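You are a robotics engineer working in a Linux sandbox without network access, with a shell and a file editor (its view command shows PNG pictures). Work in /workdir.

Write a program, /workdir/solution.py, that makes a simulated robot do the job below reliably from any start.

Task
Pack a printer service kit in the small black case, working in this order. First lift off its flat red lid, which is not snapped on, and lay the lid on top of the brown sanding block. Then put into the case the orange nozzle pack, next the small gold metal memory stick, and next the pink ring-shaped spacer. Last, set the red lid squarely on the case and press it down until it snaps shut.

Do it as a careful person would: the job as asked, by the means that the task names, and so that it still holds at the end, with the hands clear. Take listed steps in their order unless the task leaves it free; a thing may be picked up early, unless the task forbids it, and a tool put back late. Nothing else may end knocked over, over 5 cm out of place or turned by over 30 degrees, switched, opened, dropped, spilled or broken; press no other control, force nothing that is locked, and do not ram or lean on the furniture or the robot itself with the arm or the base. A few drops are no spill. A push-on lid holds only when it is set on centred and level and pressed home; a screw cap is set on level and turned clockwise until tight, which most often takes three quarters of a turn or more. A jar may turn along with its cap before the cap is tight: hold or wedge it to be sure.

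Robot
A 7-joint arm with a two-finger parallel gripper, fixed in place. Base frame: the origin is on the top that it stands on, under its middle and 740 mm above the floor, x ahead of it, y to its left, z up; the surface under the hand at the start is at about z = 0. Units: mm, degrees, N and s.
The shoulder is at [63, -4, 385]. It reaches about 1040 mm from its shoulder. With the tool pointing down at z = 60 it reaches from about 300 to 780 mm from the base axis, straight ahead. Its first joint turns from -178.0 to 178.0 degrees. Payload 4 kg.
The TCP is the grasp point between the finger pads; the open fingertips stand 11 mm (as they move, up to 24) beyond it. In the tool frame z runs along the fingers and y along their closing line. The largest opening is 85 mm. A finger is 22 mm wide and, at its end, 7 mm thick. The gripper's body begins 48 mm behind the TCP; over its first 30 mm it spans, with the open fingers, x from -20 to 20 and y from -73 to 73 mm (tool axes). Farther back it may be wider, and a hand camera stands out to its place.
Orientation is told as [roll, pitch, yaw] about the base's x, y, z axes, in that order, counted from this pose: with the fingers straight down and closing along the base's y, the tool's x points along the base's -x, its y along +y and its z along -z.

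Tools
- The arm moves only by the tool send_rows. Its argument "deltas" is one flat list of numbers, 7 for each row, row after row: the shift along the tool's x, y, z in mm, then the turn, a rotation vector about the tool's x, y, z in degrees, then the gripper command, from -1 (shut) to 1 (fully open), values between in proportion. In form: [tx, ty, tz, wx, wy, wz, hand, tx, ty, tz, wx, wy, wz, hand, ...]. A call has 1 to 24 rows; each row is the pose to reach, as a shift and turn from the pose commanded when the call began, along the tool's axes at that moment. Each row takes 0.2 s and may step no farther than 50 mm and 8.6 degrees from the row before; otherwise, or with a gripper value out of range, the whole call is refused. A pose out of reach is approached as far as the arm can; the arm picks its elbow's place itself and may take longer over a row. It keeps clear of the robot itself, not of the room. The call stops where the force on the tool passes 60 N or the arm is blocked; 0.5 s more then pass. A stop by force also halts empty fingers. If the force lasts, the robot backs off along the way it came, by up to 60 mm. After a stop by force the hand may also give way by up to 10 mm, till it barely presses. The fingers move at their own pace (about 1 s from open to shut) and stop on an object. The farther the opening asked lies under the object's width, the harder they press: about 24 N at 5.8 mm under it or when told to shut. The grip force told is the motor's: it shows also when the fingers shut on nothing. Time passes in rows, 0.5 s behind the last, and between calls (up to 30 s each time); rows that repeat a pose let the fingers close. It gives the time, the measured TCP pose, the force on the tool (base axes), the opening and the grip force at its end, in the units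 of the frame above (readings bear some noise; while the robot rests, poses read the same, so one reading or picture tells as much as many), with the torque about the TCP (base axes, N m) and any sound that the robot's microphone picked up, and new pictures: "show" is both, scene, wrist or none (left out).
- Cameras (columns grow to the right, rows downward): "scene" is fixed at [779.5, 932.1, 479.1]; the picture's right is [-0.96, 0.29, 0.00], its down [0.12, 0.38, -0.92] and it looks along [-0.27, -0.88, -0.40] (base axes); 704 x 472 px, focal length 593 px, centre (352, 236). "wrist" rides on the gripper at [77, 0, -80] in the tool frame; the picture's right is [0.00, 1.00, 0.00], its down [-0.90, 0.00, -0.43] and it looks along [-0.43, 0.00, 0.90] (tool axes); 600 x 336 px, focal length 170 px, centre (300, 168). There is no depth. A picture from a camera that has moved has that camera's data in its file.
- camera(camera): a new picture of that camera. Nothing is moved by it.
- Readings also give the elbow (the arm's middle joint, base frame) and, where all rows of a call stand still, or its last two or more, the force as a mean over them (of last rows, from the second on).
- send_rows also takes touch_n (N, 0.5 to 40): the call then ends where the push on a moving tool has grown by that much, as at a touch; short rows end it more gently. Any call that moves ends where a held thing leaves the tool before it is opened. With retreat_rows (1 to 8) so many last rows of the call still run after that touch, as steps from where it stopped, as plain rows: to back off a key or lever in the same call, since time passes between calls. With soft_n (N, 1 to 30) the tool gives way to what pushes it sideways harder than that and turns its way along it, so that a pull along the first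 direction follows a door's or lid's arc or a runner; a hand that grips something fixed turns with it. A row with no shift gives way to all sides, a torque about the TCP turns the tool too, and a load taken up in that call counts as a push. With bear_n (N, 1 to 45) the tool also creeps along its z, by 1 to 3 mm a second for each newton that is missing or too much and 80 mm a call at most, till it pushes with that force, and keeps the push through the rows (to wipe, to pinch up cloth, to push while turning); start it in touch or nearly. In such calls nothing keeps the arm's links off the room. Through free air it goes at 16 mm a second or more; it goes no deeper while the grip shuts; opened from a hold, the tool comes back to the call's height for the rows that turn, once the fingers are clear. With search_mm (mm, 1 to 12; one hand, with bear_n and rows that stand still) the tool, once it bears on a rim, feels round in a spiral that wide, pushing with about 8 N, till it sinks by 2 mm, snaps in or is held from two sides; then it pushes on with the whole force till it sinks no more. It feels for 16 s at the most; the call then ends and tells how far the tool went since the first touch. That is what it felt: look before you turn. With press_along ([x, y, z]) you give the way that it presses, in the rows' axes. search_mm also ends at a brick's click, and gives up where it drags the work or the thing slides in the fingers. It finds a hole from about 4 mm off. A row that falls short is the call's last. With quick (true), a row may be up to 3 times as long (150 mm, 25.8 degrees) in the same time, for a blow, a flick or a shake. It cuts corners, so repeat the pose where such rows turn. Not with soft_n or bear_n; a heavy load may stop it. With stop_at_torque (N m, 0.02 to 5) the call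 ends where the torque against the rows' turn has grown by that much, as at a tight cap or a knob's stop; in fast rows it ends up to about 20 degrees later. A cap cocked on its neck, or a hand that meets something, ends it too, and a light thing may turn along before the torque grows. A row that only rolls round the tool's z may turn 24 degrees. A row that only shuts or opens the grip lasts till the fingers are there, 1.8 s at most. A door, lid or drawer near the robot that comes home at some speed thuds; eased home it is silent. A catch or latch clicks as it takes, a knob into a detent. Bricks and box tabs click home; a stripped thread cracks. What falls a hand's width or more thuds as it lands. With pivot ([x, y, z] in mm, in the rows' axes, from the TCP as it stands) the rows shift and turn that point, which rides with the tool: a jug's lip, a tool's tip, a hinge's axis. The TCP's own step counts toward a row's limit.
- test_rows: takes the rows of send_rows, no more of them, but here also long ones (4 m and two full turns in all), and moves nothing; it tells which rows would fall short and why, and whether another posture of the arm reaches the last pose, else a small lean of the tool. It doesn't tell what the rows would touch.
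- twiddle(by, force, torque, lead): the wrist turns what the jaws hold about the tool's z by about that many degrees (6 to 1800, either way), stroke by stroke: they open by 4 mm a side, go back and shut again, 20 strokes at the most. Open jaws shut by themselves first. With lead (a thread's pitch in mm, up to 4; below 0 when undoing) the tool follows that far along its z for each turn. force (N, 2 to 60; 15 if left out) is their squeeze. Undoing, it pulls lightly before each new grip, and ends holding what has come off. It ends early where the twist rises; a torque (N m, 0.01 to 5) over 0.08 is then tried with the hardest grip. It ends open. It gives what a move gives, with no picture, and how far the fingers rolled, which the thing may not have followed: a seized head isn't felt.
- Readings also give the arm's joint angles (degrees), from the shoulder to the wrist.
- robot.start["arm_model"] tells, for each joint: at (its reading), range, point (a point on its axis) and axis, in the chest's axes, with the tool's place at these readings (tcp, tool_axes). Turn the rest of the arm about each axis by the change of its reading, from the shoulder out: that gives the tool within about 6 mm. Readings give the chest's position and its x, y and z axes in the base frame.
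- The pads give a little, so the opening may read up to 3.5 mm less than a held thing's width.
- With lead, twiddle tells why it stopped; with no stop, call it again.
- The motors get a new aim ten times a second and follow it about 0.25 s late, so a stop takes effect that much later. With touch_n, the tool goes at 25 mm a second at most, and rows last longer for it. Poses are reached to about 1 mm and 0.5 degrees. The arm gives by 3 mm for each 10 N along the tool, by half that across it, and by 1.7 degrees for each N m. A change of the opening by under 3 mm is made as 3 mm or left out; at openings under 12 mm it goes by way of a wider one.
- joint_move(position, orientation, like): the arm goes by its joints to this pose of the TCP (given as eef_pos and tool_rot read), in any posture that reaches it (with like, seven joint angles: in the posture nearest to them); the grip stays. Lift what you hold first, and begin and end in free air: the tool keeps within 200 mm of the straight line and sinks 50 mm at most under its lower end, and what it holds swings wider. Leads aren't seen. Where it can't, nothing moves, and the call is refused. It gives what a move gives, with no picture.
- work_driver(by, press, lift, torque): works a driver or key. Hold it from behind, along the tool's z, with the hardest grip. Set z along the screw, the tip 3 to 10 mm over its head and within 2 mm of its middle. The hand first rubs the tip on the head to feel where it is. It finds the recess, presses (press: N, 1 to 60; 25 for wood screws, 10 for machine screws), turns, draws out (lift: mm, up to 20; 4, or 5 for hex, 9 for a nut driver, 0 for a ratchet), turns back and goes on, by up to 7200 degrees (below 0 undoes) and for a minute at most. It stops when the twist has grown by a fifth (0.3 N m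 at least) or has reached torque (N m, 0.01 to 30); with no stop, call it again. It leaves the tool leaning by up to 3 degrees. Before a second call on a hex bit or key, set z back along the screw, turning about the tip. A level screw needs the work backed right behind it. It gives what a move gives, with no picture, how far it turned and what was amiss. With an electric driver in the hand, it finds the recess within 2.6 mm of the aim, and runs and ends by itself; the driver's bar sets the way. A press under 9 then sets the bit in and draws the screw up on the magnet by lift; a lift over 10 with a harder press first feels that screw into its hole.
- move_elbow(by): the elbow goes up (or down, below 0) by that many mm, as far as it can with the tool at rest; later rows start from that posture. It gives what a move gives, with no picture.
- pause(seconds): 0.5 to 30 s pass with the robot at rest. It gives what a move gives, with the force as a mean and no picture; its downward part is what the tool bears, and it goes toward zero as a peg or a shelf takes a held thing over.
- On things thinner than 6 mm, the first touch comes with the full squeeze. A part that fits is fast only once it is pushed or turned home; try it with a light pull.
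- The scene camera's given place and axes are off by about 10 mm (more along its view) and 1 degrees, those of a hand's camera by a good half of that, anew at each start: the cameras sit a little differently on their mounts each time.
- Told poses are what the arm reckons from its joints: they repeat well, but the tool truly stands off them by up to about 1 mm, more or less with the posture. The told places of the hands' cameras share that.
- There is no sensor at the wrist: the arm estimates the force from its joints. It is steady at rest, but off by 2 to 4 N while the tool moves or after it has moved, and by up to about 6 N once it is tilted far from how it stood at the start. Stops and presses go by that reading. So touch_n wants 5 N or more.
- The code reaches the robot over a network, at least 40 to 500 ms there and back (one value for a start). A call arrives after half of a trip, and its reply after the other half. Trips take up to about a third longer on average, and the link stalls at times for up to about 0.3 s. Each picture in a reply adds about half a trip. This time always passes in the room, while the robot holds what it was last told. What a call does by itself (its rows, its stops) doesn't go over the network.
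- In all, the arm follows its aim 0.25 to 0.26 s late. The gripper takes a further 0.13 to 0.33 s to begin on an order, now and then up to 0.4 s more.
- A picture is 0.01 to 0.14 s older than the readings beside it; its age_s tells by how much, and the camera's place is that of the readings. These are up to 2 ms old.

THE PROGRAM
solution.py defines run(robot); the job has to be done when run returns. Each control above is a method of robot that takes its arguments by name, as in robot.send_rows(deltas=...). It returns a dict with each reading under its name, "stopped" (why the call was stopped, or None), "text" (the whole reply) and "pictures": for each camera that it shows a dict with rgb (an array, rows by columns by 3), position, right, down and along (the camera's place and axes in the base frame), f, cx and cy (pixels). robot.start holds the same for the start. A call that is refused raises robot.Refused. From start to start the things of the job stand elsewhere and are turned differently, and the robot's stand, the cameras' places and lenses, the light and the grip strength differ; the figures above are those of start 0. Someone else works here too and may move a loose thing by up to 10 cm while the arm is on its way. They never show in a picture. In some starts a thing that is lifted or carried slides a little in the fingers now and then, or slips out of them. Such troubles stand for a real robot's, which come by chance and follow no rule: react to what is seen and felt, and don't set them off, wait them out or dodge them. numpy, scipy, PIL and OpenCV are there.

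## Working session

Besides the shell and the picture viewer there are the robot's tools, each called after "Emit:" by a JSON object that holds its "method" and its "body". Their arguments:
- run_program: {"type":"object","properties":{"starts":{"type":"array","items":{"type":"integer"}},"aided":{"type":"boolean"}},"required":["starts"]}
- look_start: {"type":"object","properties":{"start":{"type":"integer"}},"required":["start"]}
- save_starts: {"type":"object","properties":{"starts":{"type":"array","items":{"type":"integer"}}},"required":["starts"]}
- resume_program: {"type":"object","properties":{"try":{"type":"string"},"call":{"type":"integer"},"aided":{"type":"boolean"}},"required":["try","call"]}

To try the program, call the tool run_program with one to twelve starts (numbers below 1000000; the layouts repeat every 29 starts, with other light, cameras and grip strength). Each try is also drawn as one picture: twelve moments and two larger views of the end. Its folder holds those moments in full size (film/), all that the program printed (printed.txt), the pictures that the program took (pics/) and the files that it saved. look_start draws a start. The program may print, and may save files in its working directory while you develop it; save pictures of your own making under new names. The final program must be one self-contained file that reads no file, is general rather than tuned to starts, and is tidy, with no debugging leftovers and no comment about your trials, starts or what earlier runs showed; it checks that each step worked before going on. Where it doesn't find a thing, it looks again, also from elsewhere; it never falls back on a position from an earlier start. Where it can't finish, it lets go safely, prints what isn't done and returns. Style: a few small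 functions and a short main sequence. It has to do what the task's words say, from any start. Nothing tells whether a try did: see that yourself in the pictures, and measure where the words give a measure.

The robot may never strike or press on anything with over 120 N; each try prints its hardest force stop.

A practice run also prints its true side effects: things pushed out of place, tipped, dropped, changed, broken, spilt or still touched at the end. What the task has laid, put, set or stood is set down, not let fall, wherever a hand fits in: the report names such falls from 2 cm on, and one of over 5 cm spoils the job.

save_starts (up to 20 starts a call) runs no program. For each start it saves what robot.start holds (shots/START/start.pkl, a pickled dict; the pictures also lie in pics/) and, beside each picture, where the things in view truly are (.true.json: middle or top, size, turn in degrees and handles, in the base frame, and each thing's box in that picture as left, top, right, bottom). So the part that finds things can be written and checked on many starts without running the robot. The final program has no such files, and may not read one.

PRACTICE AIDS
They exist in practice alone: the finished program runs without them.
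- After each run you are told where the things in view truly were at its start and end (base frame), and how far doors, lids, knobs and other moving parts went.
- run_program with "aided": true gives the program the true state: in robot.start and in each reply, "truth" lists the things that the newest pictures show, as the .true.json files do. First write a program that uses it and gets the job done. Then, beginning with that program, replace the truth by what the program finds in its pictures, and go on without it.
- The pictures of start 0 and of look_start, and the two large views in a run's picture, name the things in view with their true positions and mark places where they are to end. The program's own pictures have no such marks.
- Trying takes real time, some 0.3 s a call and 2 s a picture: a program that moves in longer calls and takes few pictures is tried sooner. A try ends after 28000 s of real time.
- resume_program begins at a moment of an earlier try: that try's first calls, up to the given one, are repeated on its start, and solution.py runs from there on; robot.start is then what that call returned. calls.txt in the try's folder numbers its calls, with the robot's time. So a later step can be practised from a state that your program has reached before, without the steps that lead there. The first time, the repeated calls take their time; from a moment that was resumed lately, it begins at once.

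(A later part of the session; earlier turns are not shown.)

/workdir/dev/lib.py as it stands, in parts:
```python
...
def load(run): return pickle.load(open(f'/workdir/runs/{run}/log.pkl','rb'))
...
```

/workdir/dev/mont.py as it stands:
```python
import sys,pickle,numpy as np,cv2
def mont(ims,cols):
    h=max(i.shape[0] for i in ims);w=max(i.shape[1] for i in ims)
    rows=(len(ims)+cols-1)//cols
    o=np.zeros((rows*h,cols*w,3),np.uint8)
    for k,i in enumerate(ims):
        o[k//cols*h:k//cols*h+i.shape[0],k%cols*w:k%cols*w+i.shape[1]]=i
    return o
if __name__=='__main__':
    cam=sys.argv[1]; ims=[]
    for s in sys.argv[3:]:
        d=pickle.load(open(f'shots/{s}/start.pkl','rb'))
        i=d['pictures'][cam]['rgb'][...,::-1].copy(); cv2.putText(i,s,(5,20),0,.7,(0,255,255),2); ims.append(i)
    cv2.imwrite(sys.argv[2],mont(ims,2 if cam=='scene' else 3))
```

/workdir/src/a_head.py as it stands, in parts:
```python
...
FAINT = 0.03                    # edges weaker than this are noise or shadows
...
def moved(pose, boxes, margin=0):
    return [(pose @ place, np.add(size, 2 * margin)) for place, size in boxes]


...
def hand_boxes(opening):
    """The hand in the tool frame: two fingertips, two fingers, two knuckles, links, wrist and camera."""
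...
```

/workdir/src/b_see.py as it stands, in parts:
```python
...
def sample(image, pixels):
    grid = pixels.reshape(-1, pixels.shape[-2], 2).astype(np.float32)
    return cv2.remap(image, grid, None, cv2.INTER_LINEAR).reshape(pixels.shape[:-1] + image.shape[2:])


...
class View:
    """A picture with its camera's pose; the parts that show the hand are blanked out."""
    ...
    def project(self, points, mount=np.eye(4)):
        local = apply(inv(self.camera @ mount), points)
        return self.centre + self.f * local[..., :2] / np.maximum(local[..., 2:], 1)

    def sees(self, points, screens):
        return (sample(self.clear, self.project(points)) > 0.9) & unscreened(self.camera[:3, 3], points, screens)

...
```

Emit:
{"method": "run_program", "body": {"starts": [51733,120487,208911,333019,415862,507344,612970,688205,745591,830126,904773,987654]}}

```text
start 51733: the program ran to its end; ended at 266 s after 150 calls; force stops 0; side effects: none; picture: runs/050_start51733/film.png
truly, at the start (base frame, mm): fuse case lid middle [552.0, 217.0, 67.0], turned -88.0 degrees; sanding block middle [437.0, 77.0, 15.0], turned -127.0 degrees; nozzle pack middle [722.0, 429.0, 9.0], turned 46.0 degrees; fuse case middle [552.0, 217.0, 30.0], turned -88.0 degrees; metal memory stick middle [194.0, 469.0, 3.0], turned 119.0 degrees; pink printed spacer middle [364.0, 220.0, 10.0], turned -166.0 degrees; steel tweezers middle [434.0, -30.0, 4.0], turned 166.0 degrees; tweezer leaf middle [437.0, -36.0, 4.0], turned to -0.0 degrees (shut 0.0, open 4.0); grey printed bracket middle [490.0, -102.0, 18.0], turned -32.0 degrees; pink printed cube middle [588.0, -38.0, 13.0], turned 116.0 degrees; insulating tape middle [280.0, -320.0, 430.0], turned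 180.0 degrees; blue printed gear middle [585.0, -100.0, 10.0], turned 79.0 degrees; cross screwdriver middle [480.0, -170.0, 15.0], turned -178.0 degrees; wire brush middle [300.0, -118.0, 20.0], turned -179.0 degrees; sponge middle [250.0, 150.0, 16.0]; masking tape middle [390.0, -380.0, 433.0], turned 180.0 degrees
truly, at the end (base frame, mm): fuse case lid middle [555.0, 217.0, 67.0], turned -88.0 degrees; sanding block middle [437.0, 77.0, 15.0], turned -127.0 degrees; fuse case middle [555.0, 217.0, 30.0], turned -88.0 degrees; stuck first layer middle [750.0, 140.0, 9.0], turned 180.0 degrees; spare build plate middle [750.0, 140.0, 3.0], turned 180.0 degrees; pink printed cube middle [588.0, -38.0, 13.0], turned 116.0 degrees; ruler middle [750.0, 35.0, 2.0], turned 180.0 degrees; steel tweezers middle [434.0, -30.0, 4.0], turned 166.0 degrees; green printed cube middle [710.0, -15.0, 13.0], turned -143.0 degrees; tweezer leaf middle [437.0, -36.0, 4.0], turned to -0.0 degrees (shut 0.0, open 4.0); sponge middle [250.0, 150.0, 16.0]; blue printed hook middle [651.0, -73.0, 8.0], turned -106.0 degrees; blue printed gear middle [585.0, -100.0, 10.0], turned 79.0 degrees; grey printed bracket middle [490.0, -102.0, 18.0], turned -32.0 degrees; orange printed gear middle [765.0, -50.0, 10.0], turned 180.0 degrees; orange printed star middle [818.0, -19.0, 6.0], turned 153.0 degrees
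truly, parts that move: tweezer leaf turns from 0 (shut) to 4 (open) degrees: -0 at the start, -0 to -0 on the way, -0 at the end

start 120487: the program ran to its end; ended at 324 s after 149 calls; force stops 0; side effects: none; picture: runs/050_start120487/film.png
truly, at the start (base frame, mm): fuse case lid middle [449.0, 361.0, 67.0], turned 180.0 degrees; sanding block middle [466.0, 179.0, 15.0], turned 112.0 degrees; nozzle pack middle [746.0, 490.0, 9.0], turned -111.0 degrees; fuse case middle [450.0, 361.0, 30.0], turned 180.0 degrees; metal memory stick middle [333.0, 313.0, 3.0], turned -159.0 degrees; pink printed spacer middle [310.0, 382.0, 10.0], turned 93.0 degrees; sponge middle [250.0, 200.0, 16.0]
truly, at the end (base frame, mm): fuse case lid middle [449.0, 362.0, 66.0], turned 180.0 degrees; sanding block middle [466.0, 179.0, 15.0], turned 112.0 degrees; fuse case middle [449.0, 362.0, 30.0], turned -180.0 degrees; sponge middle [250.0, 200.0, 16.0]; steel tweezers middle [434.0, 20.0, 4.0], turned 166.0 degrees; stuck first layer middle [750.0, 190.0, 9.0], turned 180.0 degrees; tweezer leaf middle [437.0, 14.0, 4.0], turned to -0.0 degrees (shut 0.0, open 4.0); spare build plate middle [750.0, 190.0, 3.0], turned 180.0 degrees; pink printed cube middle [588.0, 12.0, 13.0], turned 116.0 degrees; grey printed bracket middle [490.0, -52.0, 18.0], turned -32.0 degrees; ruler middle [750.0, 85.0, 2.0], turned 180.0 degrees
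truly, parts that move: tweezer leaf turns from 0 (shut) to 4 (open) degrees: -0 at the start, -0 to -0 on the way, -0 at the end

start 208911: the program ran to its end; ended at 255 s after 150 calls; force stops 0; side effects: none; picture: runs/050_start208911/film.png
truly, at the start (base frame, mm): fuse case lid middle [399.0, 344.0, 67.0], turned 180.0 degrees; sanding block middle [385.0, 268.0, 15.0], turned -2.0 degrees; nozzle pack middle [562.0, 307.0, 9.0], turned 155.0 degrees; fuse case middle [400.0, 344.0, 30.0], turned 180.0 degrees; metal memory stick middle [148.0, 347.0, 3.0], turned -62.0 degrees; pink printed spacer middle [598.0, 466.0, 10.0], turned -146.0 degrees; pink printed cube middle [538.0, 12.0, 13.0], turned 116.0 degrees; blue printed hook middle [601.0, -23.0, 8.0], turned -106.0 degrees; blue printed gear middle [535.0, -50.0, 10.0], turned 79.0 degrees; green printed cube middle [660.0, 35.0, 13.0], turned -143.0 degrees; grey printed bracket middle [440.0, -52.0, 18.0], turned -32.0 degrees; steel tweezers middle [384.0, 20.0, 4.0], turned 166.0 degrees; white printed spacer middle [648.0, -66.0, 10.0], turned 42.0 degrees; tweezer leaf middle [387.0, 14.0, 4.0], turned to -0.0 degrees (shut 0.0, open 4.0); ruler middle [700.0, 85.0, 2.0], turned 180.0 degrees; hex key middle [620.0, -115.0, 3.0], turned -175.0 degrees
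truly, at the end (base frame, mm): fuse case lid middle [399.0, 344.0, 66.0], turned -180.0 degrees; sanding block middle [385.0, 268.0, 15.0], turned -2.0 degrees; fuse case middle [399.0, 344.0, 30.0], turned -180.0 degrees; sponge middle [200.0, 200.0, 16.0]; steel tweezers middle [384.0, 20.0, 4.0], turned 166.0 degrees; tweezer leaf middle [387.0, 14.0, 4.0], turned to -0.0 degrees (shut 0.0, open 4.0); stuck first layer middle [700.0, 190.0, 9.0], turned 180.0 degrees; spare build plate middle [700.0, 190.0, 3.0], turned 180.0 degrees; pink printed cube middle [538.0, 12.0, 13.0], turned 116.0 degrees; grey printed bracket middle [440.0, -52.0, 18.0], turned -32.0 degrees; ruler middle [700.0, 85.0, 2.0], turned 180.0 degrees; green printed cube middle [660.0, 35.0, 13.0], turned -143.0 degrees
truly, parts that move: tweezer leaf turns from 0 (shut) to 4 (open) degrees: -0 at the start, -0 to -0 on the way, -0 at the end

start 333019: the program ran to its end; ended at 358 s after 186 calls; force stops 0; side effects: none; picture: runs/050_start333019/film.png
truly, at the start (base frame, mm): fuse case lid middle [449.0, 253.0, 67.0], turned 180.0 degrees; sanding block middle [295.0, -31.0, 15.0], turned -91.0 degrees; nozzle pack middle [749.0, 399.0, 9.0], turned -2.0 degrees; fuse case middle [450.0, 253.0, 30.0], turned 180.0 degrees; metal memory stick middle [145.0, 336.0, 3.0], turned -83.0 degrees; pink printed spacer middle [347.0, 300.0, 10.0], turned 32.0 degrees; sponge middle [250.0, 100.0, 16.0]
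truly, at the end (base frame, mm): fuse case lid middle [450.0, 250.0, 67.0], turned 179.0 degrees; sanding block middle [295.0, -31.0, 15.0], turned -91.0 degrees; fuse case middle [450.0, 251.0, 30.0], turned 180.0 degrees; sponge middle [250.0, 100.0, 16.0]; steel tweezers middle [434.0, -80.0, 4.0], turned 166.0 degrees; tweezer leaf middle [437.0, -86.0, 4.0], turned to -0.0 degrees (shut 0.0, open 4.0); stuck first layer middle [750.0, 90.0, 9.0], turned 180.0 degrees; spare build plate middle [750.0, 90.0, 3.0], turned 180.0 degrees; pink printed cube middle [588.0, -88.0, 13.0], turned 116.0 degrees; grey printed bracket middle [490.0, -152.0, 18.0], turned -32.0 degrees; ruler middle [750.0, -15.0, 2.0], turned 180.0 degrees; green printed cube middle [710.0, -65.0, 13.0], turned -143.0 degrees
truly, parts that move: tweezer leaf turns from 0 (shut) to 4 (open) degrees: -0 at the start, -0 to -0 on the way, -0 at the end
Trying again: the fingers missed the pack.
Trying again: the pack has moved.
Trying again: the lid slipped out.

start 415862: the program ran to its end; ended at 280 s after 158 calls; force stops 0; side effects: none; picture: runs/050_start415862/film.png
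truly, at the start (base frame, mm): fuse case lid middle [388.0, 207.0, 67.0], turned 180.0 degrees; sanding block middle [526.0, 74.0, 15.0], turned 29.0 degrees; nozzle pack middle [394.0, 310.0, 9.0], turned 177.0 degrees; fuse case middle [388.0, 207.0, 30.0], turned 180.0 degrees; metal memory stick middle [240.0, 448.0, 3.0], turned -161.0 degrees; pink printed spacer middle [561.0, 393.0, 10.0], turned 130.0 degrees; sponge middle [250.0, 150.0, 16.0]
truly, at the end (base frame, mm): fuse case lid middle [388.0, 206.0, 66.0], turned 179.0 degrees; sanding block middle [526.0, 74.0, 15.0], turned 29.0 degrees; fuse case middle [388.0, 206.0, 30.0], turned 180.0 degrees; sponge middle [250.0, 150.0, 16.0]; tweezer leaf middle [437.0, -36.0, 4.0], turned to -0.0 degrees (shut 0.0, open 4.0); steel tweezers middle [434.0, -30.0, 4.0], turned 166.0 degrees; pink printed cube middle [588.0, -38.0, 13.0], turned 116.0 degrees; grey printed bracket middle [490.0, -102.0, 18.0], turned -32.0 degrees; wire brush middle [300.0, -118.0, 20.0], turned -179.0 degrees; blue printed gear middle [585.0, -100.0, 10.0], turned 79.0 degrees; spare build plate middle [750.0, 140.0, 3.0], turned 180.0 degrees; cross screwdriver middle [480.0, -170.0, 15.0], turned -178.0 degrees; microfibre cloth middle [23.0, 55.0, 3.0], its own corners [[174.0, 222.0, 3.0], [-142.0, 205.0, 4.0], [-128.0, -111.0, 3.0], [190.0, -96.0, 5.0]], 100% lying open
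truly, parts that move: tweezer leaf turns from 0 (shut) to 4 (open) degrees: -0 at the start, -0 to -0 on the way, -0 at the end
Trying again: the fingers missed the pack.
Trying again: the pack has moved.

start 507344: the program ran to its end; ended at 362 s after 199 calls; force stops 0; side effects: none; picture: runs/050_start507344/film.png
truly, at the start (base frame, mm): fuse case lid middle [500.0, 236.0, 67.0], turned 65.0 degrees; sanding block middle [381.0, 142.0, 15.0], turned 100.0 degrees; nozzle pack middle [645.0, 449.0, 9.0], turned -170.0 degrees; fuse case middle [500.0, 235.0, 30.0], turned 65.0 degrees; metal memory stick middle [482.0, 363.0, 3.0], turned 58.0 degrees; pink printed spacer middle [236.0, 243.0, 10.0], turned 23.0 degrees; sponge middle [250.0, 150.0, 16.0]
truly, at the end (base frame, mm): fuse case lid middle [502.0, 239.0, 66.0], turned 65.0 degrees; sanding block middle [381.0, 142.0, 15.0], turned 100.0 degrees; fuse case middle [501.0, 236.0, 30.0], turned 65.0 degrees; sponge middle [250.0, 150.0, 16.0]; stuck first layer middle [750.0, 140.0, 9.0], turned 180.0 degrees; spare build plate middle [750.0, 140.0, 3.0], turned 180.0 degrees; steel tweezers middle [434.0, -30.0, 4.0], turned 166.0 degrees; tweezer leaf middle [437.0, -36.0, 4.0], turned to -0.0 degrees (shut 0.0, open 4.0); pink printed cube middle [588.0, -38.0, 13.0], turned 116.0 degrees; ruler middle [750.0, 35.0, 2.0], turned 180.0 degrees; green printed cube middle [710.0, -15.0, 13.0], turned -143.0 degrees; grey printed bracket middle [490.0, -102.0, 18.0], turned -32.0 degrees; blue printed hook middle [651.0, -73.0, 8.0], turned -106.0 degrees; blue printed gear middle [585.0, -100.0, 10.0], turned 79.0 degrees; orange printed gear middle [765.0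, -50.0, 10.0], turned 180.0 degrees; white printed spacer middle [698.0, -116.0, 10.0], turned 42.0 degrees
truly, parts that move: tweezer leaf turns from 0 (shut) to 4 (open) degrees: -0 at the start, -0 to -0 on the way, -0 at the end
Trying again: the case doesn't stay put.
Trying again: the pack slipped out.

start 612970: the program ran to its end; ended at 288 s after 153 calls; force stops 0; side effects: none; picture: runs/050_start612970/film.png
truly, at the start (base frame, mm): fuse case lid middle [552.0, 217.0, 67.0], turned -88.0 degrees; sanding block middle [437.0, 77.0, 15.0], turned -127.0 degrees; nozzle pack middle [722.0, 429.0, 9.0], turned 46.0 degrees; fuse case middle [552.0, 217.0, 30.0], turned -88.0 degrees; metal memory stick middle [193.0, 469.0, 3.0], turned 119.0 degrees; pink printed spacer middle [364.0, 220.0, 10.0], turned -166.0 degrees; sponge middle [250.0, 150.0, 16.0]
truly, at the end (base frame, mm): fuse case lid middle [554.0, 218.0, 67.0], turned -88.0 degrees; sanding block middle [437.0, 77.0, 15.0], turned -127.0 degrees; fuse case middle [554.0, 218.0, 30.0], turned -88.0 degrees; stuck first layer middle [750.0, 140.0, 9.0], turned 180.0 degrees; spare build plate middle [750.0, 140.0, 3.0], turned 180.0 degrees; pink printed cube middle [588.0, -38.0, 13.0], turned 116.0 degrees; ruler middle [750.0, 35.0, 2.0], turned 180.0 degrees; steel tweezers middle [434.0, -30.0, 4.0], turned 166.0 degrees; green printed cube middle [710.0, -15.0, 13.0], turned -143.0 degrees; tweezer leaf middle [437.0, -36.0, 4.0], turned to -0.0 degrees (shut 0.0, open 4.0); sponge middle [250.0, 150.0, 16.0]; blue printed hook middle [651.0, -73.0, 8.0], turned -106.0 degrees; blue printed gear middle [585.0, -100.0, 10.0], turned 79.0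 degrees; grey printed bracket middle [490.0, -102.0, 18.0], turned -32.0 degrees; orange printed gear middle [765.0, -50.0, 10.0], turned 180.0 degrees; white printed spacer middle [698.0, -116.0, 10.0], turned 42.0 degrees
truly, parts that move: tweezer leaf turns from 0 (shut) to 4 (open) degrees: -0 at the start, -0 to -0 on the way, -0 at the end

start 688205: the program ran to its end; ended at 272 s after 142 calls; force stops 0; side effects: none; picture: runs/050_start688205/film.png
truly, at the start (base frame, mm): fuse case lid middle [449.0, 362.0, 67.0], turned 180.0 degrees; sanding block middle [462.0, 145.0, 15.0], turned 48.0 degrees; nozzle pack middle [687.0, 361.0, 9.0], turned -141.0 degrees; fuse case middle [450.0, 362.0, 30.0], turned 180.0 degrees; metal memory stick middle [378.0, 521.0, 3.0], turned -160.0 degrees; pink printed spacer middle [595.0, 529.0, 10.0], turned 165.0 degrees; sponge middle [250.0, 200.0, 16.0]
truly, at the end (base frame, mm): fuse case lid middle [450.0, 364.0, 67.0], turned -180.0 degrees; sanding block middle [462.0, 145.0, 15.0], turned 48.0 degrees; fuse case middle [450.0, 363.0, 30.0], turned 180.0 degrees; sponge middle [250.0, 200.0, 16.0]; stuck first layer middle [750.0, 190.0, 9.0], turned 180.0 degrees; steel tweezers middle [434.0, 20.0, 4.0], turned 166.0 degrees; spare build plate middle [750.0, 190.0, 3.0], turned 180.0 degrees; tweezer leaf middle [437.0, 14.0, 4.0], turned to -0.0 degrees (shut 0.0, open 4.0); pink printed cube middle [588.0, 12.0, 13.0], turned 116.0 degrees; grey printed bracket middle [490.0, -52.0, 18.0], turned -32.0 degrees; ruler middle [750.0, 85.0, 2.0], turned 180.0 degrees
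truly, parts that move: tweezer leaf turns from 0 (shut) to 4 (open) degrees: -0 at the start, -0 to -0 on the way, -0 at the end

start 745591: the program ran to its end; ended at 309 s after 162 calls; force stops 0; side effects: none; picture: runs/050_start745591/film.png
truly, at the start (base frame, mm): fuse case lid middle [363.0, 228.0, 67.0], turned -57.0 degrees; sanding block middle [381.0, 68.0, 15.0], turned -62.0 degrees; nozzle pack middle [708.0, 428.0, 9.0], turned 170.0 degrees; fuse case middle [362.0, 228.0, 30.0], turned -57.0 degrees; metal memory stick middle [414.0, 406.0, 3.0], turned -171.0 degrees; pink printed spacer middle [470.0, 124.0, 10.0], turned 34.0 degrees; pink printed cube middle [588.0, -38.0, 13.0], turned 116.0 degrees; grey printed bracket middle [490.0, -102.0, 18.0], turned -32.0 degrees; blue printed gear middle [585.0, -100.0, 10.0], turned 79.0 degrees; steel tweezers middle [434.0, -30.0, 4.0], turned 166.0 degrees; tweezer leaf middle [437.0, -36.0, 4.0], turned to -0.0 degrees (shut 0.0, open 4.0); blue printed hook middle [651.0, -73.0, 8.0], turned -106.0 degrees; green printed cube middle [710.0, -15.0, 13.0], turned -143.0 degrees; cross screwdriver middle [480.0, -170.0, 15.0], turned -178.0 degrees; white printed spacer middle [698.0, -116.0, 10.0], turned 42.0 degrees; hex key middle [670.0, -165.0, 3.0], turned -175.0 degrees
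truly, at the end (base frame, mm): fuse case lid middle [363.0, 227.0, 67.0], turned -57.0 degrees; sanding block middle [381.0, 67.0, 15.0], turned -62.0 degrees; fuse case middle [363.0, 227.0, 30.0], turned -57.0 degrees; sponge middle [250.0, 150.0, 16.0]; tweezer leaf middle [437.0, -36.0, 4.0], turned to -0.0 degrees (shut 0.0, open 4.0); steel tweezers middle [434.0, -30.0, 4.0], turned 166.0 degrees; pink printed cube middle [588.0, -38.0, 13.0], turned 116.0 degrees; grey printed bracket middle [490.0, -102.0, 18.0], turned -32.0 degrees; wire brush middle [300.0, -118.0, 20.0], turned -179.0 degrees; microfibre cloth middle [23.0, 55.0, 3.0], its own corners [[174.0, 222.0, 3.0], [-142.0, 205.0, 4.0], [-128.0, -111.0, 3.0], [190.0, -96.0, 5.0]], 100% lying open; blue printed gear middle [585.0, -100.0, 10.0], turned 79.0 degrees; stuck first layer middle [750.0, 140.0, 9.0], turned 180.0 degrees; spare build plate middle [750.0, 140.0, 3.0], turned 180.0 degrees
truly, parts that move: tweezer leaf turns from 0 (shut) to 4 (open) degrees: -0 at the start, -0 to -0 on the way, -0 at the end
Trying again: the fingers missed the stick.
Trying again: the stick has moved.

start 830126: the program ran to its end; ended at 317 s after 144 calls; force stops 0; side effects: none; picture: runs/050_start830126/film.png
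truly, at the start (base frame, mm): fuse case lid middle [363.0, 228.0, 67.0], turned -57.0 degrees; sanding block middle [381.0, 68.0, 15.0], turned -62.0 degrees; nozzle pack middle [708.0, 428.0, 9.0], turned 170.0 degrees; fuse case middle [362.0, 228.0, 30.0], turned -57.0 degrees; metal memory stick middle [414.0, 406.0, 3.0], turned -171.0 degrees; pink printed spacer middle [470.0, 124.0, 10.0], turned 34.0 degrees; steel tweezers middle [434.0, -30.0, 4.0], turned 166.0 degrees; tweezer leaf middle [437.0, -36.0, 4.0], turned to -0.0 degrees (shut 0.0, open 4.0); pink printed cube middle [588.0, -38.0, 13.0], turned 116.0 degrees; grey printed bracket middle [490.0, -102.0, 18.0], turned -32.0 degrees; sponge middle [250.0, 150.0, 16.0]; blue printed gear middle [585.0, -100.0, 10.0], turned 79.0 degrees; cross screwdriver middle [480.0, -170.0, 15.0], turned -178.0 degrees; insulating tape middle [280.0, -320.0, 430.0], turned 180.0 degrees; wire brush middle [300.0, -118.0, 20.0], turned -179.0 degrees; blue printed hook middle [651.0, -73.0, 8.0], turned -106.0 degrees
truly, at the end (base frame, mm): fuse case lid middle [364.0, 229.0, 67.0], turned -57.0 degrees; sanding block middle [381.0, 68.0, 15.0], turned -62.0 degrees; fuse case middle [364.0, 229.0, 30.0], turned -57.0 degrees; sponge middle [250.0, 150.0, 16.0]; tweezer leaf middle [437.0, -36.0, 4.0], turned to -0.0 degrees (shut 0.0, open 4.0); steel tweezers middle [434.0, -30.0, 4.0], turned 166.0 degrees; pink printed cube middle [588.0, -38.0, 13.0], turned 116.0 degrees; grey printed bracket middle [490.0, -102.0, 18.0], turned -32.0 degrees; wire brush middle [300.0, -118.0, 20.0], turned -179.0 degrees; microfibre cloth middle [23.0, 55.0, 3.0], its own corners [[174.0, 222.0, 3.0], [-142.0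, 205.0, 4.0], [-128.0, -111.0, 3.0], [190.0, -96.0, 5.0]], 100% lying open; stuck first layer middle [750.0, 140.0, 9.0], turned 180.0 degrees; blue printed gear middle [585.0, -100.0, 10.0], turned 79.0 degrees; spare build plate middle [750.0, 140.0, 3.0], turned 180.0 degrees
truly, parts that move: tweezer leaf turns from 0 (shut) to 4 (open) degrees: -0 at the start, -0 to -0 on the way, -0 at the end

start 904773: the program ran to its end; ended at 69 s after 29 calls; force stops 0; side effects: none; picture: runs/050_start904773/film.png
truly, at the start (base frame, mm): fuse case lid middle [388.0, 207.0, 67.0], turned 180.0 degrees; sanding block middle [526.0, 74.0, 15.0], turned 29.0 degrees; nozzle pack middle [394.0, 310.0, 9.0], turned 177.0 degrees; fuse case middle [388.0, 207.0, 30.0], turned 180.0 degrees; metal memory stick middle [240.0, 448.0, 3.0], turned -161.0 degrees; pink printed spacer middle [561.0, 393.0, 10.0], turned 130.0 degrees; sponge middle [250.0, 150.0, 16.0]
truly, at the end (base frame, mm): fuse case lid middle [388.0, 207.0, 67.0], turned 180.0 degrees; sanding block middle [526.0, 74.0, 15.0], turned 29.0 degrees; nozzle pack middle [394.0, 310.0, 9.0], turned 177.0 degrees; fuse case middle [388.0, 207.0, 30.0], turned 180.0 degrees; metal memory stick middle [240.0, 448.0, 3.0], turned -161.0 degrees; pink printed spacer middle [561.0, 393.0, 10.0], turned 130.0 degrees; stuck first layer middle [750.0, 140.0, 9.0], turned 180.0 degrees; spare build plate middle [750.0, 140.0, 3.0], turned 180.0 degrees; ruler middle [750.0, 35.0, 2.0], turned 180.0 degrees; pink printed cube middle [588.0, -38.0, 13.0], turned 116.0 degrees
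truly, parts that move: tweezer leaf turns from 0 (shut) to 4 (open) degrees: -0 at the start, -0 to -0 on the way, -0 at the end
Stopped: the lid can't be found. Not done: find the things; lay the lid on the sanding block; put the nozzle pack into the case; put the memory stick into the case; put the spacer into the case; snap the lid shut on the case.

start 987654: the program ran to its end; ended at 298 s after 161 calls; force stops 0; side effects: none; picture: runs/050_start987654/film.png
truly, at the start (base frame, mm): fuse case lid middle [363.0, 228.0, 67.0], turned -57.0 degrees; sanding block middle [381.0, 68.0, 15.0], turned -62.0 degrees; nozzle pack middle [708.0, 428.0, 9.0], turned 170.0 degrees; fuse case middle [362.0, 228.0, 30.0], turned -57.0 degrees; metal memory stick middle [414.0, 406.0, 3.0], turned -171.0 degrees; pink printed spacer middle [470.0, 124.0, 10.0], turned 34.0 degrees; sponge middle [250.0, 150.0, 16.0]
truly, at the end (base frame, mm): fuse case lid middle [362.0, 228.0, 67.0], turned -57.0 degrees; sanding block middle [381.0, 68.0, 15.0], turned -62.0 degrees; fuse case middle [362.0, 229.0, 30.0], turned -57.0 degrees; sponge middle [250.0, 150.0, 16.0]; tweezer leaf middle [437.0, -36.0, 4.0], turned to -0.0 degrees (shut 0.0, open 4.0); steel tweezers middle [434.0, -30.0, 4.0], turned 166.0 degrees; grey printed bracket middle [490.0, -102.0, 18.0], turned -32.0 degrees; pink printed cube middle [588.0, -38.0, 13.0], turned 116.0 degrees; wire brush middle [300.0, -118.0, 20.0], turned -179.0 degrees; microfibre cloth middle [23.0, 55.0, 3.0], its own corners [[174.0, 222.0, 3.0], [-142.0, 205.0, 4.0], [-128.0, -111.0, 3.0], [190.0, -96.0, 5.0]], 100% lying open; blue printed gear middle [585.0, -100.0, 10.0],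 turned 79.0 degrees; stuck first layer middle [750.0, 140.0, 9.0], turned 180.0 degrees; spare build plate middle [750.0, 140.0, 3.0], turned 180.0 degrees
truly, parts that move: tweezer leaf turns from 0 (shut) to 4 (open) degrees: -0 at the start, -0 to -0 on the way, -0 at the end
Trying again: the fingers missed the pack.
Trying again: the pack has moved.
```

```bash
cd /workdir; python3 - <<'E'
import sys; sys.path.insert(0,'dev')
from lib import *
fs=sorted(glob.glob('runs/050_start904773/pics/*wrist.png'))
ims=[]
for f in fs:
    o=cv2.resize(cv2.imread(f),(400,224)); cv2.putText(o,os.path.basename(f),(3,14),0,.42,(0,255,255),1); ims.append(o)
cv2.imwrite('/tmp/o2.png',mont(ims,4))
E
```

```text
(no output)
```

View /tmp/o2.png

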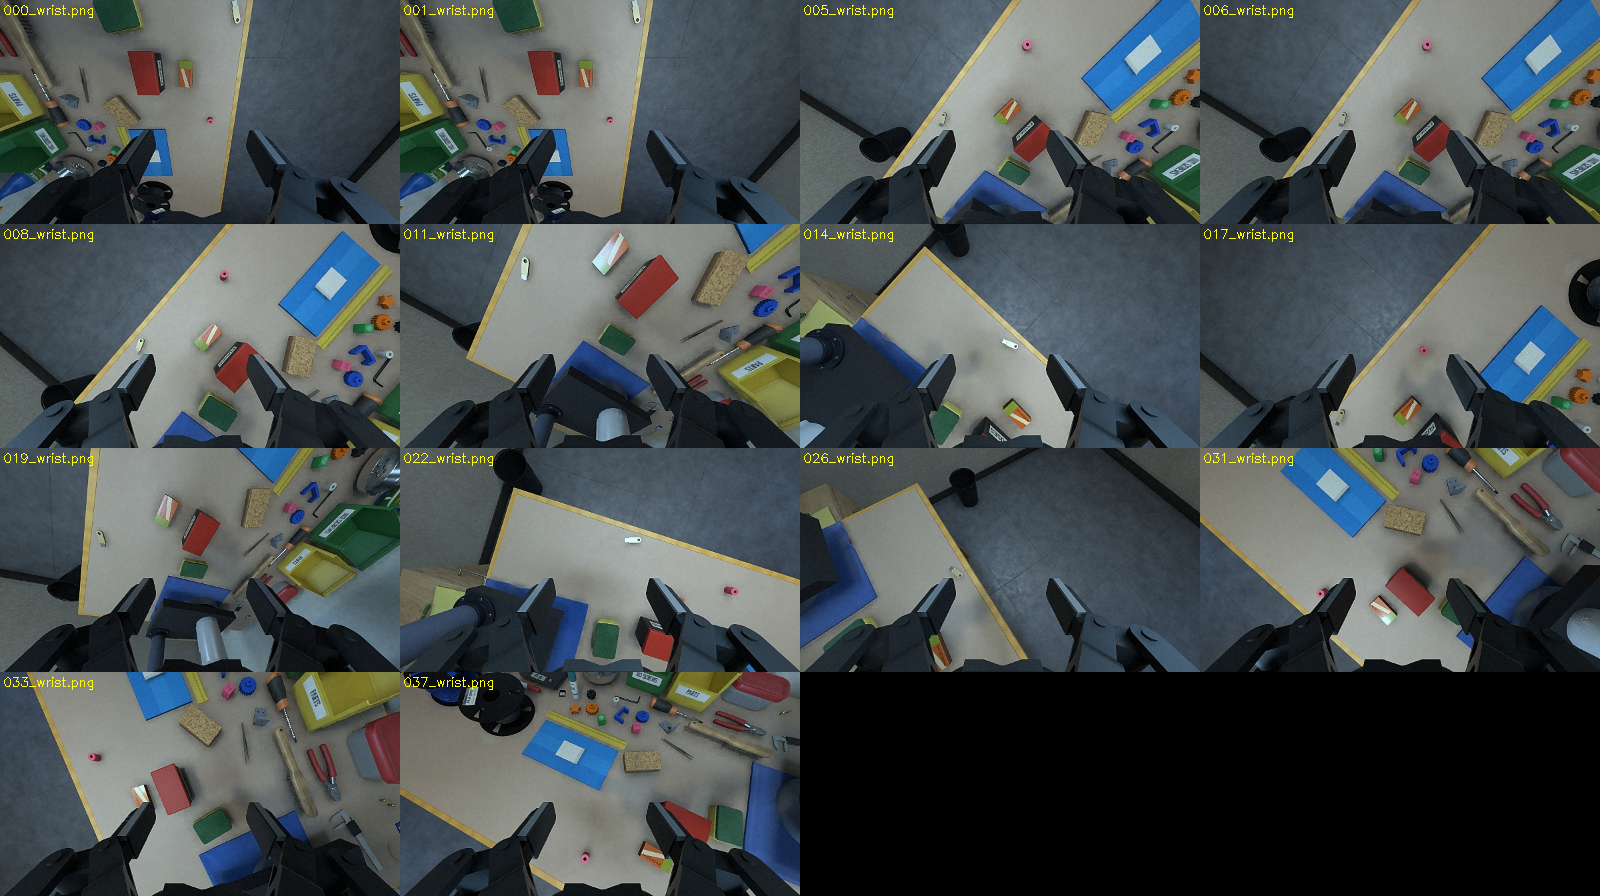

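```bash
cd /workdir; cat > /tmp/t.py <<'E'
import sys; sys.path.insert(0,'/workdir/dev')
from lib import *
def view(f):
    j=json.load(open(f[:-3]+'json')); j['rgb']=cv2.imread(f)[...,::-1]
    r,dn,al=(np.array(j[k]) for k in('right','down','along'))
    tx=-0.9*dn-0.43*al; tz=-0.43*dn+0.9*al; T=np.eye(4); T[:3,0]=tx; T[:3,1]=r; T[:3,2]=tz; T[:3,3]=np.array(j['position'])-77*tx+80*tz
    return View(j,np.eye(4),moved(T,hand_boxes(85)[:7],1)),T,j
for f in sorted(glob.glob('/workdir/runs/050_start904773/pics/*wrist.png')):
    v,T,j=view(f); rgb=j['rgb'].astype(np.float32)
    smooth = cv2.blur(norm(v.edges, axis=2), (5, 5)) < FAINT ** 2
    log = np.log(cv2.GaussianBlur(rgb, (0, 0), 0.8) + 8)
    tint = np.array([log[..., 0] - log[..., 1], log[..., 2] - log[..., 1], log.max(2)])
    tan = smooth & (abs(tint[0] - 0.22) < 0.17) & (abs(tint[1] + 0.18) < 0.18) & (tint[2] > 4.3)
    P=np.array([(450,400,0),(300,300,0),(550,250,0),(388,207,73.)]); s=v.sees(P,[])
    t=sample(np.float32(tint.transpose(1,2,0)),v.project(P))
    print(os.path.basename(f),smooth.mean().round(2),tan.sum(),np.median(tint[:,tan],1).round(2),[x.round(2).tolist() for x,k in zip(t.astype(float),s) if k], {k:int(m.sum()) for k,m in v.masks.items() if k in('lid','bare')})
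E
OMP_NUM_THREADS=1 python3 /tmp/t.py
```

```text
000_wrist.png 0.73 141 [ 0.08 -0.25  4.82] [[-0.03, -0.03, 5.07], [-0.03, -0.05, 4.9], [-0.02, -0.05, 4.92], [0.91, -0.11, 4.8]] {'lid': 423, 'bare': 15058}
001_wrist.png 0.74 135 [ 0.09 -0.26  4.88] [[-0.04, -0.03, 5.12], [-0.03, -0.04, 4.96], [-0.02, -0.06, 4.99], [0.9, -0.12, 4.87]] {'lid': 283, 'bare': 12338}
005_wrist.png 0.75 295 [ 0.22 -0.24  4.96] [[-0.04, -0.03, 5.2], [-0.02, -0.05, 5.1], [-0.02, -0.04, 5.08], [0.91, -0.1, 4.79]] {'lid': 267, 'bare': 0}
006_wrist.png 0.75 287 [ 0.22 -0.24  4.9 ] [[-0.03, -0.02, 5.12], [-0.02, -0.04, 5.02], [-0.03, -0.05, 5.02], [0.91, -0.12, 4.71]] {'lid': 302, 'bare': 0}
008_wrist.png 0.76 56 [ 0.07 -0.3   4.95] [[-0.03, -0.02, 5.22], [-0.03, -0.04, 5.08], [-0.03, -0.03, 5.12]] {'lid': 36, 'bare': 0}
011_wrist.png 0.71 214 [ 0.09 -0.05  4.64] [[-0.04, -0.02, 5.11], [0.91, -0.11, 4.9]] {'lid': 4087, 'bare': 25042}
014_wrist.png 0.83 299 [ 0.1  -0.19  5.06] [[-0.03, -0.04, 5.11]] {'lid': 0, 'bare': 27360}
017_wrist.png 0.82 164 [ 0.08 -0.28  4.96] [[-0.03, -0.04, 4.98]] {'lid': 0, 'bare': 438}
019_wrist.png 0.68 137 [ 0.06 -0.33  5.2 ] [[-0.03, -0.03, 5.09], [-0.03, -0.03, 5.02], [-0.02, -0.06, 4.91], [0.93, -0.16, 4.81]] {'lid': 15, 'bare': 585}
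022_wrist.png 0.83 428 [ 0.06 -0.19  4.71] [[-0.02, -0.03, 5.18], [-0.04, -0.02, 5.14]] {'lid': 45, 'bare': 53959}
026_wrist.png 0.76 363 [ 0.09 -0.25  4.7 ] [] {'lid': 0, 'bare': 16035}
031_wrist.png 0.71 262 [ 0.06 -0.31  5.23] [[-0.04, -0.02, 5.14], [-0.04, -0.02, 5.1], [0.74, -0.04, 4.88]] {'lid': 42, 'bare': 4}
033_wrist.png 0.72 73 [ 0.05 -0.31  5.29] [[-0.03, -0.03, 5.15], [-0.02, -0.02, 5.06], [0.54, 0.02, 5.06]] {'lid': 18, 'bare': 2}
037_wrist.png 0.66 476 [ 0.08 -0.28  5.06] [[-0.0, -0.06, 4.94], [0.71, -0.06, 4.73]] {'lid': 59, 'bare': 1084}
```

```bash
cd /workdir; ls shots | wc -l; ls runs | wc -l; ls shots/$(ls shots | head -1) shots/$(ls shots | head -1)/pics; cat dev/starts.py | head -30
```

```text
100
281
shots/0:
pics
start.pkl

shots/0/pics:
000_scene.json
000_scene.png
000_scene.true.json
000_wrist.json
000_wrist.png
000_wrist.true.json
import sys; sys.path.insert(0,'/workdir/dev')
from lib import *
def work(n):
    s=pickle.load(open(f'/workdir/shots/{n}/start.pkl','rb'))
    T=json.load(open(f'/workdir/shots/{n}/pics/000_scene.true.json')); T=T['things'] if isinstance(T,dict) else T
    T={t['name']:t for t in T}
    arm=Arm(types.SimpleNamespace(start=s)); b=Bench(arm)
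    lid=np.array(T['fuse case lid']['centre']) if 'fuse case lid' in T else np.full(3,np.nan)
    out=dict(n=n,tcp=arm.tool[:3,3],joints=arm.joints,lid=lid,rot=s['tool_rot'],cam=np.array(s['pictures']['scene']['position']),along=np.array(s['pictures']['scene']['along']),T=T)
    for cam in ('wrist','scene'):
        b.view=View(s['pictures'][cam],np.eye(4),moved(arm.tool,hand_boxes(arm.opening)[:7],1))
        t=time.process_time()
        fits=sorted(b.sightings('lid',arm.tool,700),key=lambda f:-f.score)
        out[cam]=[(round(float(f.score),2),round(norm(f.pose[:2,3]-lid[:2])),round(float(b.openness('lid',f.pose[:,3])),2)) for f in fits[:3]]
        out[cam+'t']=time.process_time()-t
    return out
if __name__=='__main__':
    with multiprocessing.Pool(2) as P: R=P.map(work,sorted(map(int,os.listdir('/workdir/shots'))),1)
    pickle.dump(R,open('/tmp/starts.pkl','wb'))
```

Emit:
{"method": "save_starts", "body": {"starts": [300001,300002,300003,300004,300005,300006,300007,300008,300009,300010,300011,300012,300013,300014,300015,300016,300017,300018,300019,300020]}}

```text
shots/300001: start.pkl, pics/000_scene.true.json, pics/000_wrist.true.json
shots/300002: start.pkl, pics/000_scene.true.json, pics/000_wrist.true.json
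shots/300003: start.pkl, pics/000_scene.true.json, pics/000_wrist.true.json
shots/300004: start.pkl, pics/000_scene.true.json, pics/000_wrist.true.json
shots/300005: start.pkl, pics/000_scene.true.json, pics/000_wrist.true.json
shots/300006: start.pkl, pics/000_scene.true.json, pics/000_wrist.true.json
shots/300007: start.pkl, pics/000_scene.true.json, pics/000_wrist.true.json
shots/300008: start.pkl, pics/000_scene.true.json, pics/000_wrist.true.json
shots/300009: start.pkl, pics/000_scene.true.json, pics/000_wrist.true.json
shots/300010: start.pkl, pics/000_scene.true.json, pics/000_wrist.true.json
shots/300011: start.pkl, pics/000_scene.true.json, pics/000_wrist.true.json
shots/300012: start.pkl, pics/000_scene.true.json, pics/000_wrist.true.json
shots/300013: start.pkl, pics/000_scene.true.json, pics/000_wrist.true.json
shots/300014: start.pkl, pics/000_scene.true.json, pics/000_wrist.true.json
shots/300015: start.pkl, pics/000_scene.true.json, pics/000_wrist.true.json
shots/300016: start.pkl, pics/000_scene.true.json, pics/000_wrist.true.json
shots/300017: start.pkl, pics/000_scene.true.json, pics/000_wrist.true.json
shots/300018: start.pkl, pics/000_scene.true.json, pics/000_wrist.true.json
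shots/300019: start.pkl, pics/000_scene.true.json, pics/000_wrist.true.json
shots/300020: start.pkl, pics/000_scene.true.json, pics/000_wrist.true.json
```

Emit:
{"method": "save_starts", "body": {"starts": [300021,300022,300023,300024,300025,300026,300027,300028,300029,300030,300031,300032,300033,300034,300035,300036,300037,300038,300039,300040]}}

```text
shots/300021: start.pkl, pics/000_scene.true.json, pics/000_wrist.true.json
shots/300022: start.pkl, pics/000_scene.true.json, pics/000_wrist.true.json
shots/300023: start.pkl, pics/000_scene.true.json, pics/000_wrist.true.json
shots/300024: start.pkl, pics/000_scene.true.json, pics/000_wrist.true.json
shots/300025: start.pkl, pics/000_scene.true.json, pics/000_wrist.true.json
shots/300026: start.pkl, pics/000_scene.true.json, pics/000_wrist.true.json
shots/300027: start.pkl, pics/000_scene.true.json, pics/000_wrist.true.json
shots/300028: start.pkl, pics/000_scene.true.json, pics/000_wrist.true.json
shots/300029: start.pkl, pics/000_scene.true.json, pics/000_wrist.true.json
shots/300030: start.pkl, pics/000_scene.true.json, pics/000_wrist.true.json
shots/300031: start.pkl, pics/000_scene.true.json, pics/000_wrist.true.json
shots/300032: start.pkl, pics/000_scene.true.json, pics/000_wrist.true.json
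shots/300033: start.pkl, pics/000_scene.true.json, pics/000_wrist.true.json
shots/300034: start.pkl, pics/000_scene.true.json, pics/000_wrist.true.json
shots/300035: start.pkl, pics/000_scene.true.json, pics/000_wrist.true.json
shots/300036: start.pkl, pics/000_scene.true.json, pics/000_wrist.true.json
shots/300037: start.pkl, pics/000_scene.true.json, pics/000_wrist.true.json
shots/300038: start.pkl, pics/000_scene.true.json, pics/000_wrist.true.json
shots/300039: start.pkl, pics/000_scene.true.json, pics/000_wrist.true.json
shots/300040: start.pkl, pics/000_scene.true.json, pics/000_wrist.true.json
```

Emit:
{"method": "save_starts", "body": {"starts": [300041,300042,300043,300044,300045,300046,300047,300048,300049,300050,300051,300052,300053,300054,300055,300056,300057,300058,300059,300060]}}

```text
shots/300041: start.pkl, pics/000_scene.true.json, pics/000_wrist.true.json
shots/300042: start.pkl, pics/000_scene.true.json, pics/000_wrist.true.json
shots/300043: start.pkl, pics/000_scene.true.json, pics/000_wrist.true.json
shots/300044: start.pkl, pics/000_scene.true.json, pics/000_wrist.true.json
shots/300045: start.pkl, pics/000_scene.true.json, pics/000_wrist.true.json
shots/300046: start.pkl, pics/000_scene.true.json, pics/000_wrist.true.json
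shots/300047: start.pkl, pics/000_scene.true.json, pics/000_wrist.true.json
shots/300048: start.pkl, pics/000_scene.true.json, pics/000_wrist.true.json
shots/300049: start.pkl, pics/000_scene.true.json, pics/000_wrist.true.json
shots/300050: start.pkl, pics/000_scene.true.json, pics/000_wrist.true.json
shots/300051: start.pkl, pics/000_scene.true.json, pics/000_wrist.true.json
shots/300052: start.pkl, pics/000_scene.true.json, pics/000_wrist.true.json
shots/300053: start.pkl, pics/000_scene.true.json, pics/000_wrist.true.json
shots/300054: start.pkl, pics/000_scene.true.json, pics/000_wrist.true.json
shots/300055: start.pkl, pics/000_scene.true.json, pics/000_wrist.true.json
shots/300056: start.pkl, pics/000_scene.true.json, pics/000_wrist.true.json
shots/300057: start.pkl, pics/000_scene.true.json, pics/000_wrist.true.json
shots/300058: start.pkl, pics/000_scene.true.json, pics/000_wrist.true.json
shots/300059: start.pkl, pics/000_scene.true.json, pics/000_wrist.true.json
shots/300060: start.pkl, pics/000_scene.true.json, pics/000_wrist.true.json
```

Emit:
{"method": "save_starts", "body": {"starts": [300061,300062,300063,300064,300065,300066,300067,300068,300069,300070,300071,300072,300073,300074,300075,300076,300077,300078,300079,300080]}}

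```text
shots/300061: start.pkl, pics/000_scene.true.json, pics/000_wrist.true.json
shots/300062: start.pkl, pics/000_scene.true.json, pics/000_wrist.true.json
shots/300063: start.pkl, pics/000_scene.true.json, pics/000_wrist.true.json
shots/300064: start.pkl, pics/000_scene.true.json, pics/000_wrist.true.json
shots/300065: start.pkl, pics/000_scene.true.json, pics/000_wrist.true.json
shots/300066: start.pkl, pics/000_scene.true.json, pics/000_wrist.true.json
shots/300067: start.pkl, pics/000_scene.true.json, pics/000_wrist.true.json
shots/300068: start.pkl, pics/000_scene.true.json, pics/000_wrist.true.json
shots/300069: start.pkl, pics/000_scene.true.json, pics/000_wrist.true.json
shots/300070: start.pkl, pics/000_scene.true.json, pics/000_wrist.true.json
shots/300071: start.pkl, pics/000_scene.true.json, pics/000_wrist.true.json
shots/300072: start.pkl, pics/000_scene.true.json, pics/000_wrist.true.json
shots/300073: start.pkl, pics/000_scene.true.json, pics/000_wrist.true.json
shots/300074: start.pkl, pics/000_scene.true.json, pics/000_wrist.true.json
shots/300075: start.pkl, pics/000_scene.true.json, pics/000_wrist.true.json
shots/300076: start.pkl, pics/000_scene.true.json, pics/000_wrist.true.json
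shots/300077: start.pkl, pics/000_scene.true.json, pics/000_wrist.true.json
shots/300078: start.pkl, pics/000_scene.true.json, pics/000_wrist.true.json
shots/300079: start.pkl, pics/000_scene.true.json, pics/000_wrist.true.json
shots/300080: start.pkl, pics/000_scene.true.json, pics/000_wrist.true.json
```

Emit:
{"method": "save_starts", "body": {"starts": [300081,300082,300083,300084,300085,300086,300087,300088,300089,300090,300091,300092,300093,300094,300095,300096,300097,300098,300099,300100]}}

```text
shots/300081: start.pkl, pics/000_scene.true.json, pics/000_wrist.true.json
shots/300082: start.pkl, pics/000_scene.true.json, pics/000_wrist.true.json
shots/300083: start.pkl, pics/000_scene.true.json, pics/000_wrist.true.json
shots/300084: start.pkl, pics/000_scene.true.json, pics/000_wrist.true.json
shots/300085: start.pkl, pics/000_scene.true.json, pics/000_wrist.true.json
shots/300086: start.pkl, pics/000_scene.true.json, pics/000_wrist.true.json
shots/300087: start.pkl, pics/000_scene.true.json, pics/000_wrist.true.json
shots/300088: start.pkl, pics/000_scene.true.json, pics/000_wrist.true.json
shots/300089: start.pkl, pics/000_scene.true.json, pics/000_wrist.true.json
shots/300090: start.pkl, pics/000_scene.true.json, pics/000_wrist.true.json
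shots/300091: start.pkl, pics/000_scene.true.json, pics/000_wrist.true.json
shots/300092: start.pkl, pics/000_scene.true.json, pics/000_wrist.true.json
shots/300093: start.pkl, pics/000_scene.true.json, pics/000_wrist.true.json
shots/300094: start.pkl, pics/000_scene.true.json, pics/000_wrist.true.json
shots/300095: start.pkl, pics/000_scene.true.json, pics/000_wrist.true.json
shots/300096: start.pkl, pics/000_scene.true.json, pics/000_wrist.true.json
shots/300097: start.pkl, pics/000_scene.true.json, pics/000_wrist.true.json
shots/300098: start.pkl, pics/000_scene.true.json, pics/000_wrist.true.json
shots/300099: start.pkl, pics/000_scene.true.json, pics/000_wrist.true.json
shots/300100: start.pkl, pics/000_scene.true.json, pics/000_wrist.true.json
```

Emit:
{"method": "save_starts", "body": {"starts": [300101,300102,300103,300104,300105,300106,300107,300108,300109,300110,300111,300112,300113,300114,300115,300116,300117,300118,300119,300120]}}

```text
shots/300101: start.pkl, pics/000_scene.true.json, pics/000_wrist.true.json
shots/300102: start.pkl, pics/000_scene.true.json, pics/000_wrist.true.json
shots/300103: start.pkl, pics/000_scene.true.json, pics/000_wrist.true.json
shots/300104: start.pkl, pics/000_scene.true.json, pics/000_wrist.true.json
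shots/300105: start.pkl, pics/000_scene.true.json, pics/000_wrist.true.json
shots/300106: start.pkl, pics/000_scene.true.json, pics/000_wrist.true.json
shots/300107: start.pkl, pics/000_scene.true.json, pics/000_wrist.true.json
shots/300108: start.pkl, pics/000_scene.true.json, pics/000_wrist.true.json
shots/300109: start.pkl, pics/000_scene.true.json, pics/000_wrist.true.json
shots/300110: start.pkl, pics/000_scene.true.json, pics/000_wrist.true.json
shots/300111: start.pkl, pics/000_scene.true.json, pics/000_wrist.true.json
shots/300112: start.pkl, pics/000_scene.true.json, pics/000_wrist.true.json
shots/300113: start.pkl, pics/000_scene.true.json, pics/000_wrist.true.json
shots/300114: start.pkl, pics/000_scene.true.json, pics/000_wrist.true.json
shots/300115: start.pkl, pics/000_scene.true.json, pics/000_wrist.true.json
shots/300116: start.pkl, pics/000_scene.true.json, pics/000_wrist.true.json
shots/300117: start.pkl, pics/000_scene.true.json, pics/000_wrist.true.json
shots/300118: start.pkl, pics/000_scene.true.json, pics/000_wrist.true.json
shots/300119: start.pkl, pics/000_scene.true.json, pics/000_wrist.true.json
shots/300120: start.pkl, pics/000_scene.true.json, pics/000_wrist.true.json
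```

Emit:
{"method": "save_starts", "body": {"starts": [300121,300122,300123,300124,300125,300126,300127,300128,300129,300130,300131,300132,300133,300134,300135,300136,300137,300138,300139,300140]}}

```text
shots/300121: start.pkl, pics/000_scene.true.json, pics/000_wrist.true.json
shots/300122: start.pkl, pics/000_scene.true.json, pics/000_wrist.true.json
shots/300123: start.pkl, pics/000_scene.true.json, pics/000_wrist.true.json
shots/300124: start.pkl, pics/000_scene.true.json, pics/000_wrist.true.json
shots/300125: start.pkl, pics/000_scene.true.json, pics/000_wrist.true.json
shots/300126: start.pkl, pics/000_scene.true.json, pics/000_wrist.true.json
shots/300127: start.pkl, pics/000_scene.true.json, pics/000_wrist.true.json
shots/300128: start.pkl, pics/000_scene.true.json, pics/000_wrist.true.json
shots/300129: start.pkl, pics/000_scene.true.json, pics/000_wrist.true.json
shots/300130: start.pkl, pics/000_scene.true.json, pics/000_wrist.true.json
shots/300131: start.pkl, pics/000_scene.true.json, pics/000_wrist.true.json
shots/300132: start.pkl, pics/000_scene.true.json, pics/000_wrist.true.json
shots/300133: start.pkl, pics/000_scene.true.json, pics/000_wrist.true.json
shots/300134: start.pkl, pics/000_scene.true.json, pics/000_wrist.true.json
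shots/300135: start.pkl, pics/000_scene.true.json, pics/000_wrist.true.json
shots/300136: start.pkl, pics/000_scene.true.json, pics/000_wrist.true.json
shots/300137: start.pkl, pics/000_scene.true.json, pics/000_wrist.true.json
shots/300138: start.pkl, pics/000_scene.true.json, pics/000_wrist.true.json
shots/300139: start.pkl, pics/000_scene.true.json, pics/000_wrist.true.json
shots/300140: start.pkl, pics/000_scene.true.json, pics/000_wrist.true.json
```

Emit:
{"method": "save_starts", "body": {"starts": [300141,300142,300143,300144,300145,300146,300147,300148,300149,300150,300151,300152,300153,300154,300155,300156,300157,300158,300159,300160]}}

```text
shots/300141: start.pkl, pics/000_scene.true.json, pics/000_wrist.true.json
shots/300142: start.pkl, pics/000_scene.true.json, pics/000_wrist.true.json
shots/300143: start.pkl, pics/000_scene.true.json, pics/000_wrist.true.json
shots/300144: start.pkl, pics/000_scene.true.json, pics/000_wrist.true.json
shots/300145: start.pkl, pics/000_scene.true.json, pics/000_wrist.true.json
shots/300146: start.pkl, pics/000_scene.true.json, pics/000_wrist.true.json
shots/300147: start.pkl, pics/000_scene.true.json, pics/000_wrist.true.json
shots/300148: start.pkl, pics/000_scene.true.json, pics/000_wrist.true.json
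shots/300149: start.pkl, pics/000_scene.true.json, pics/000_wrist.true.json
shots/300150: start.pkl, pics/000_scene.true.json, pics/000_wrist.true.json
shots/300151: start.pkl, pics/000_scene.true.json, pics/000_wrist.true.json
shots/300152: start.pkl, pics/000_scene.true.json, pics/000_wrist.true.json
shots/300153: start.pkl, pics/000_scene.true.json, pics/000_wrist.true.json
shots/300154: start.pkl, pics/000_scene.true.json, pics/000_wrist.true.json
shots/300155: start.pkl, pics/000_scene.true.json, pics/000_wrist.true.json
shots/300156: start.pkl, pics/000_scene.true.json, pics/000_wrist.true.json
shots/300157: start.pkl, pics/000_scene.true.json, pics/000_wrist.true.json
shots/300158: start.pkl, pics/000_scene.true.json, pics/000_wrist.true.json
shots/300159: start.pkl, pics/000_scene.true.json, pics/000_wrist.true.json
shots/300160: start.pkl, pics/000_scene.true.json, pics/000_wrist.true.json
```

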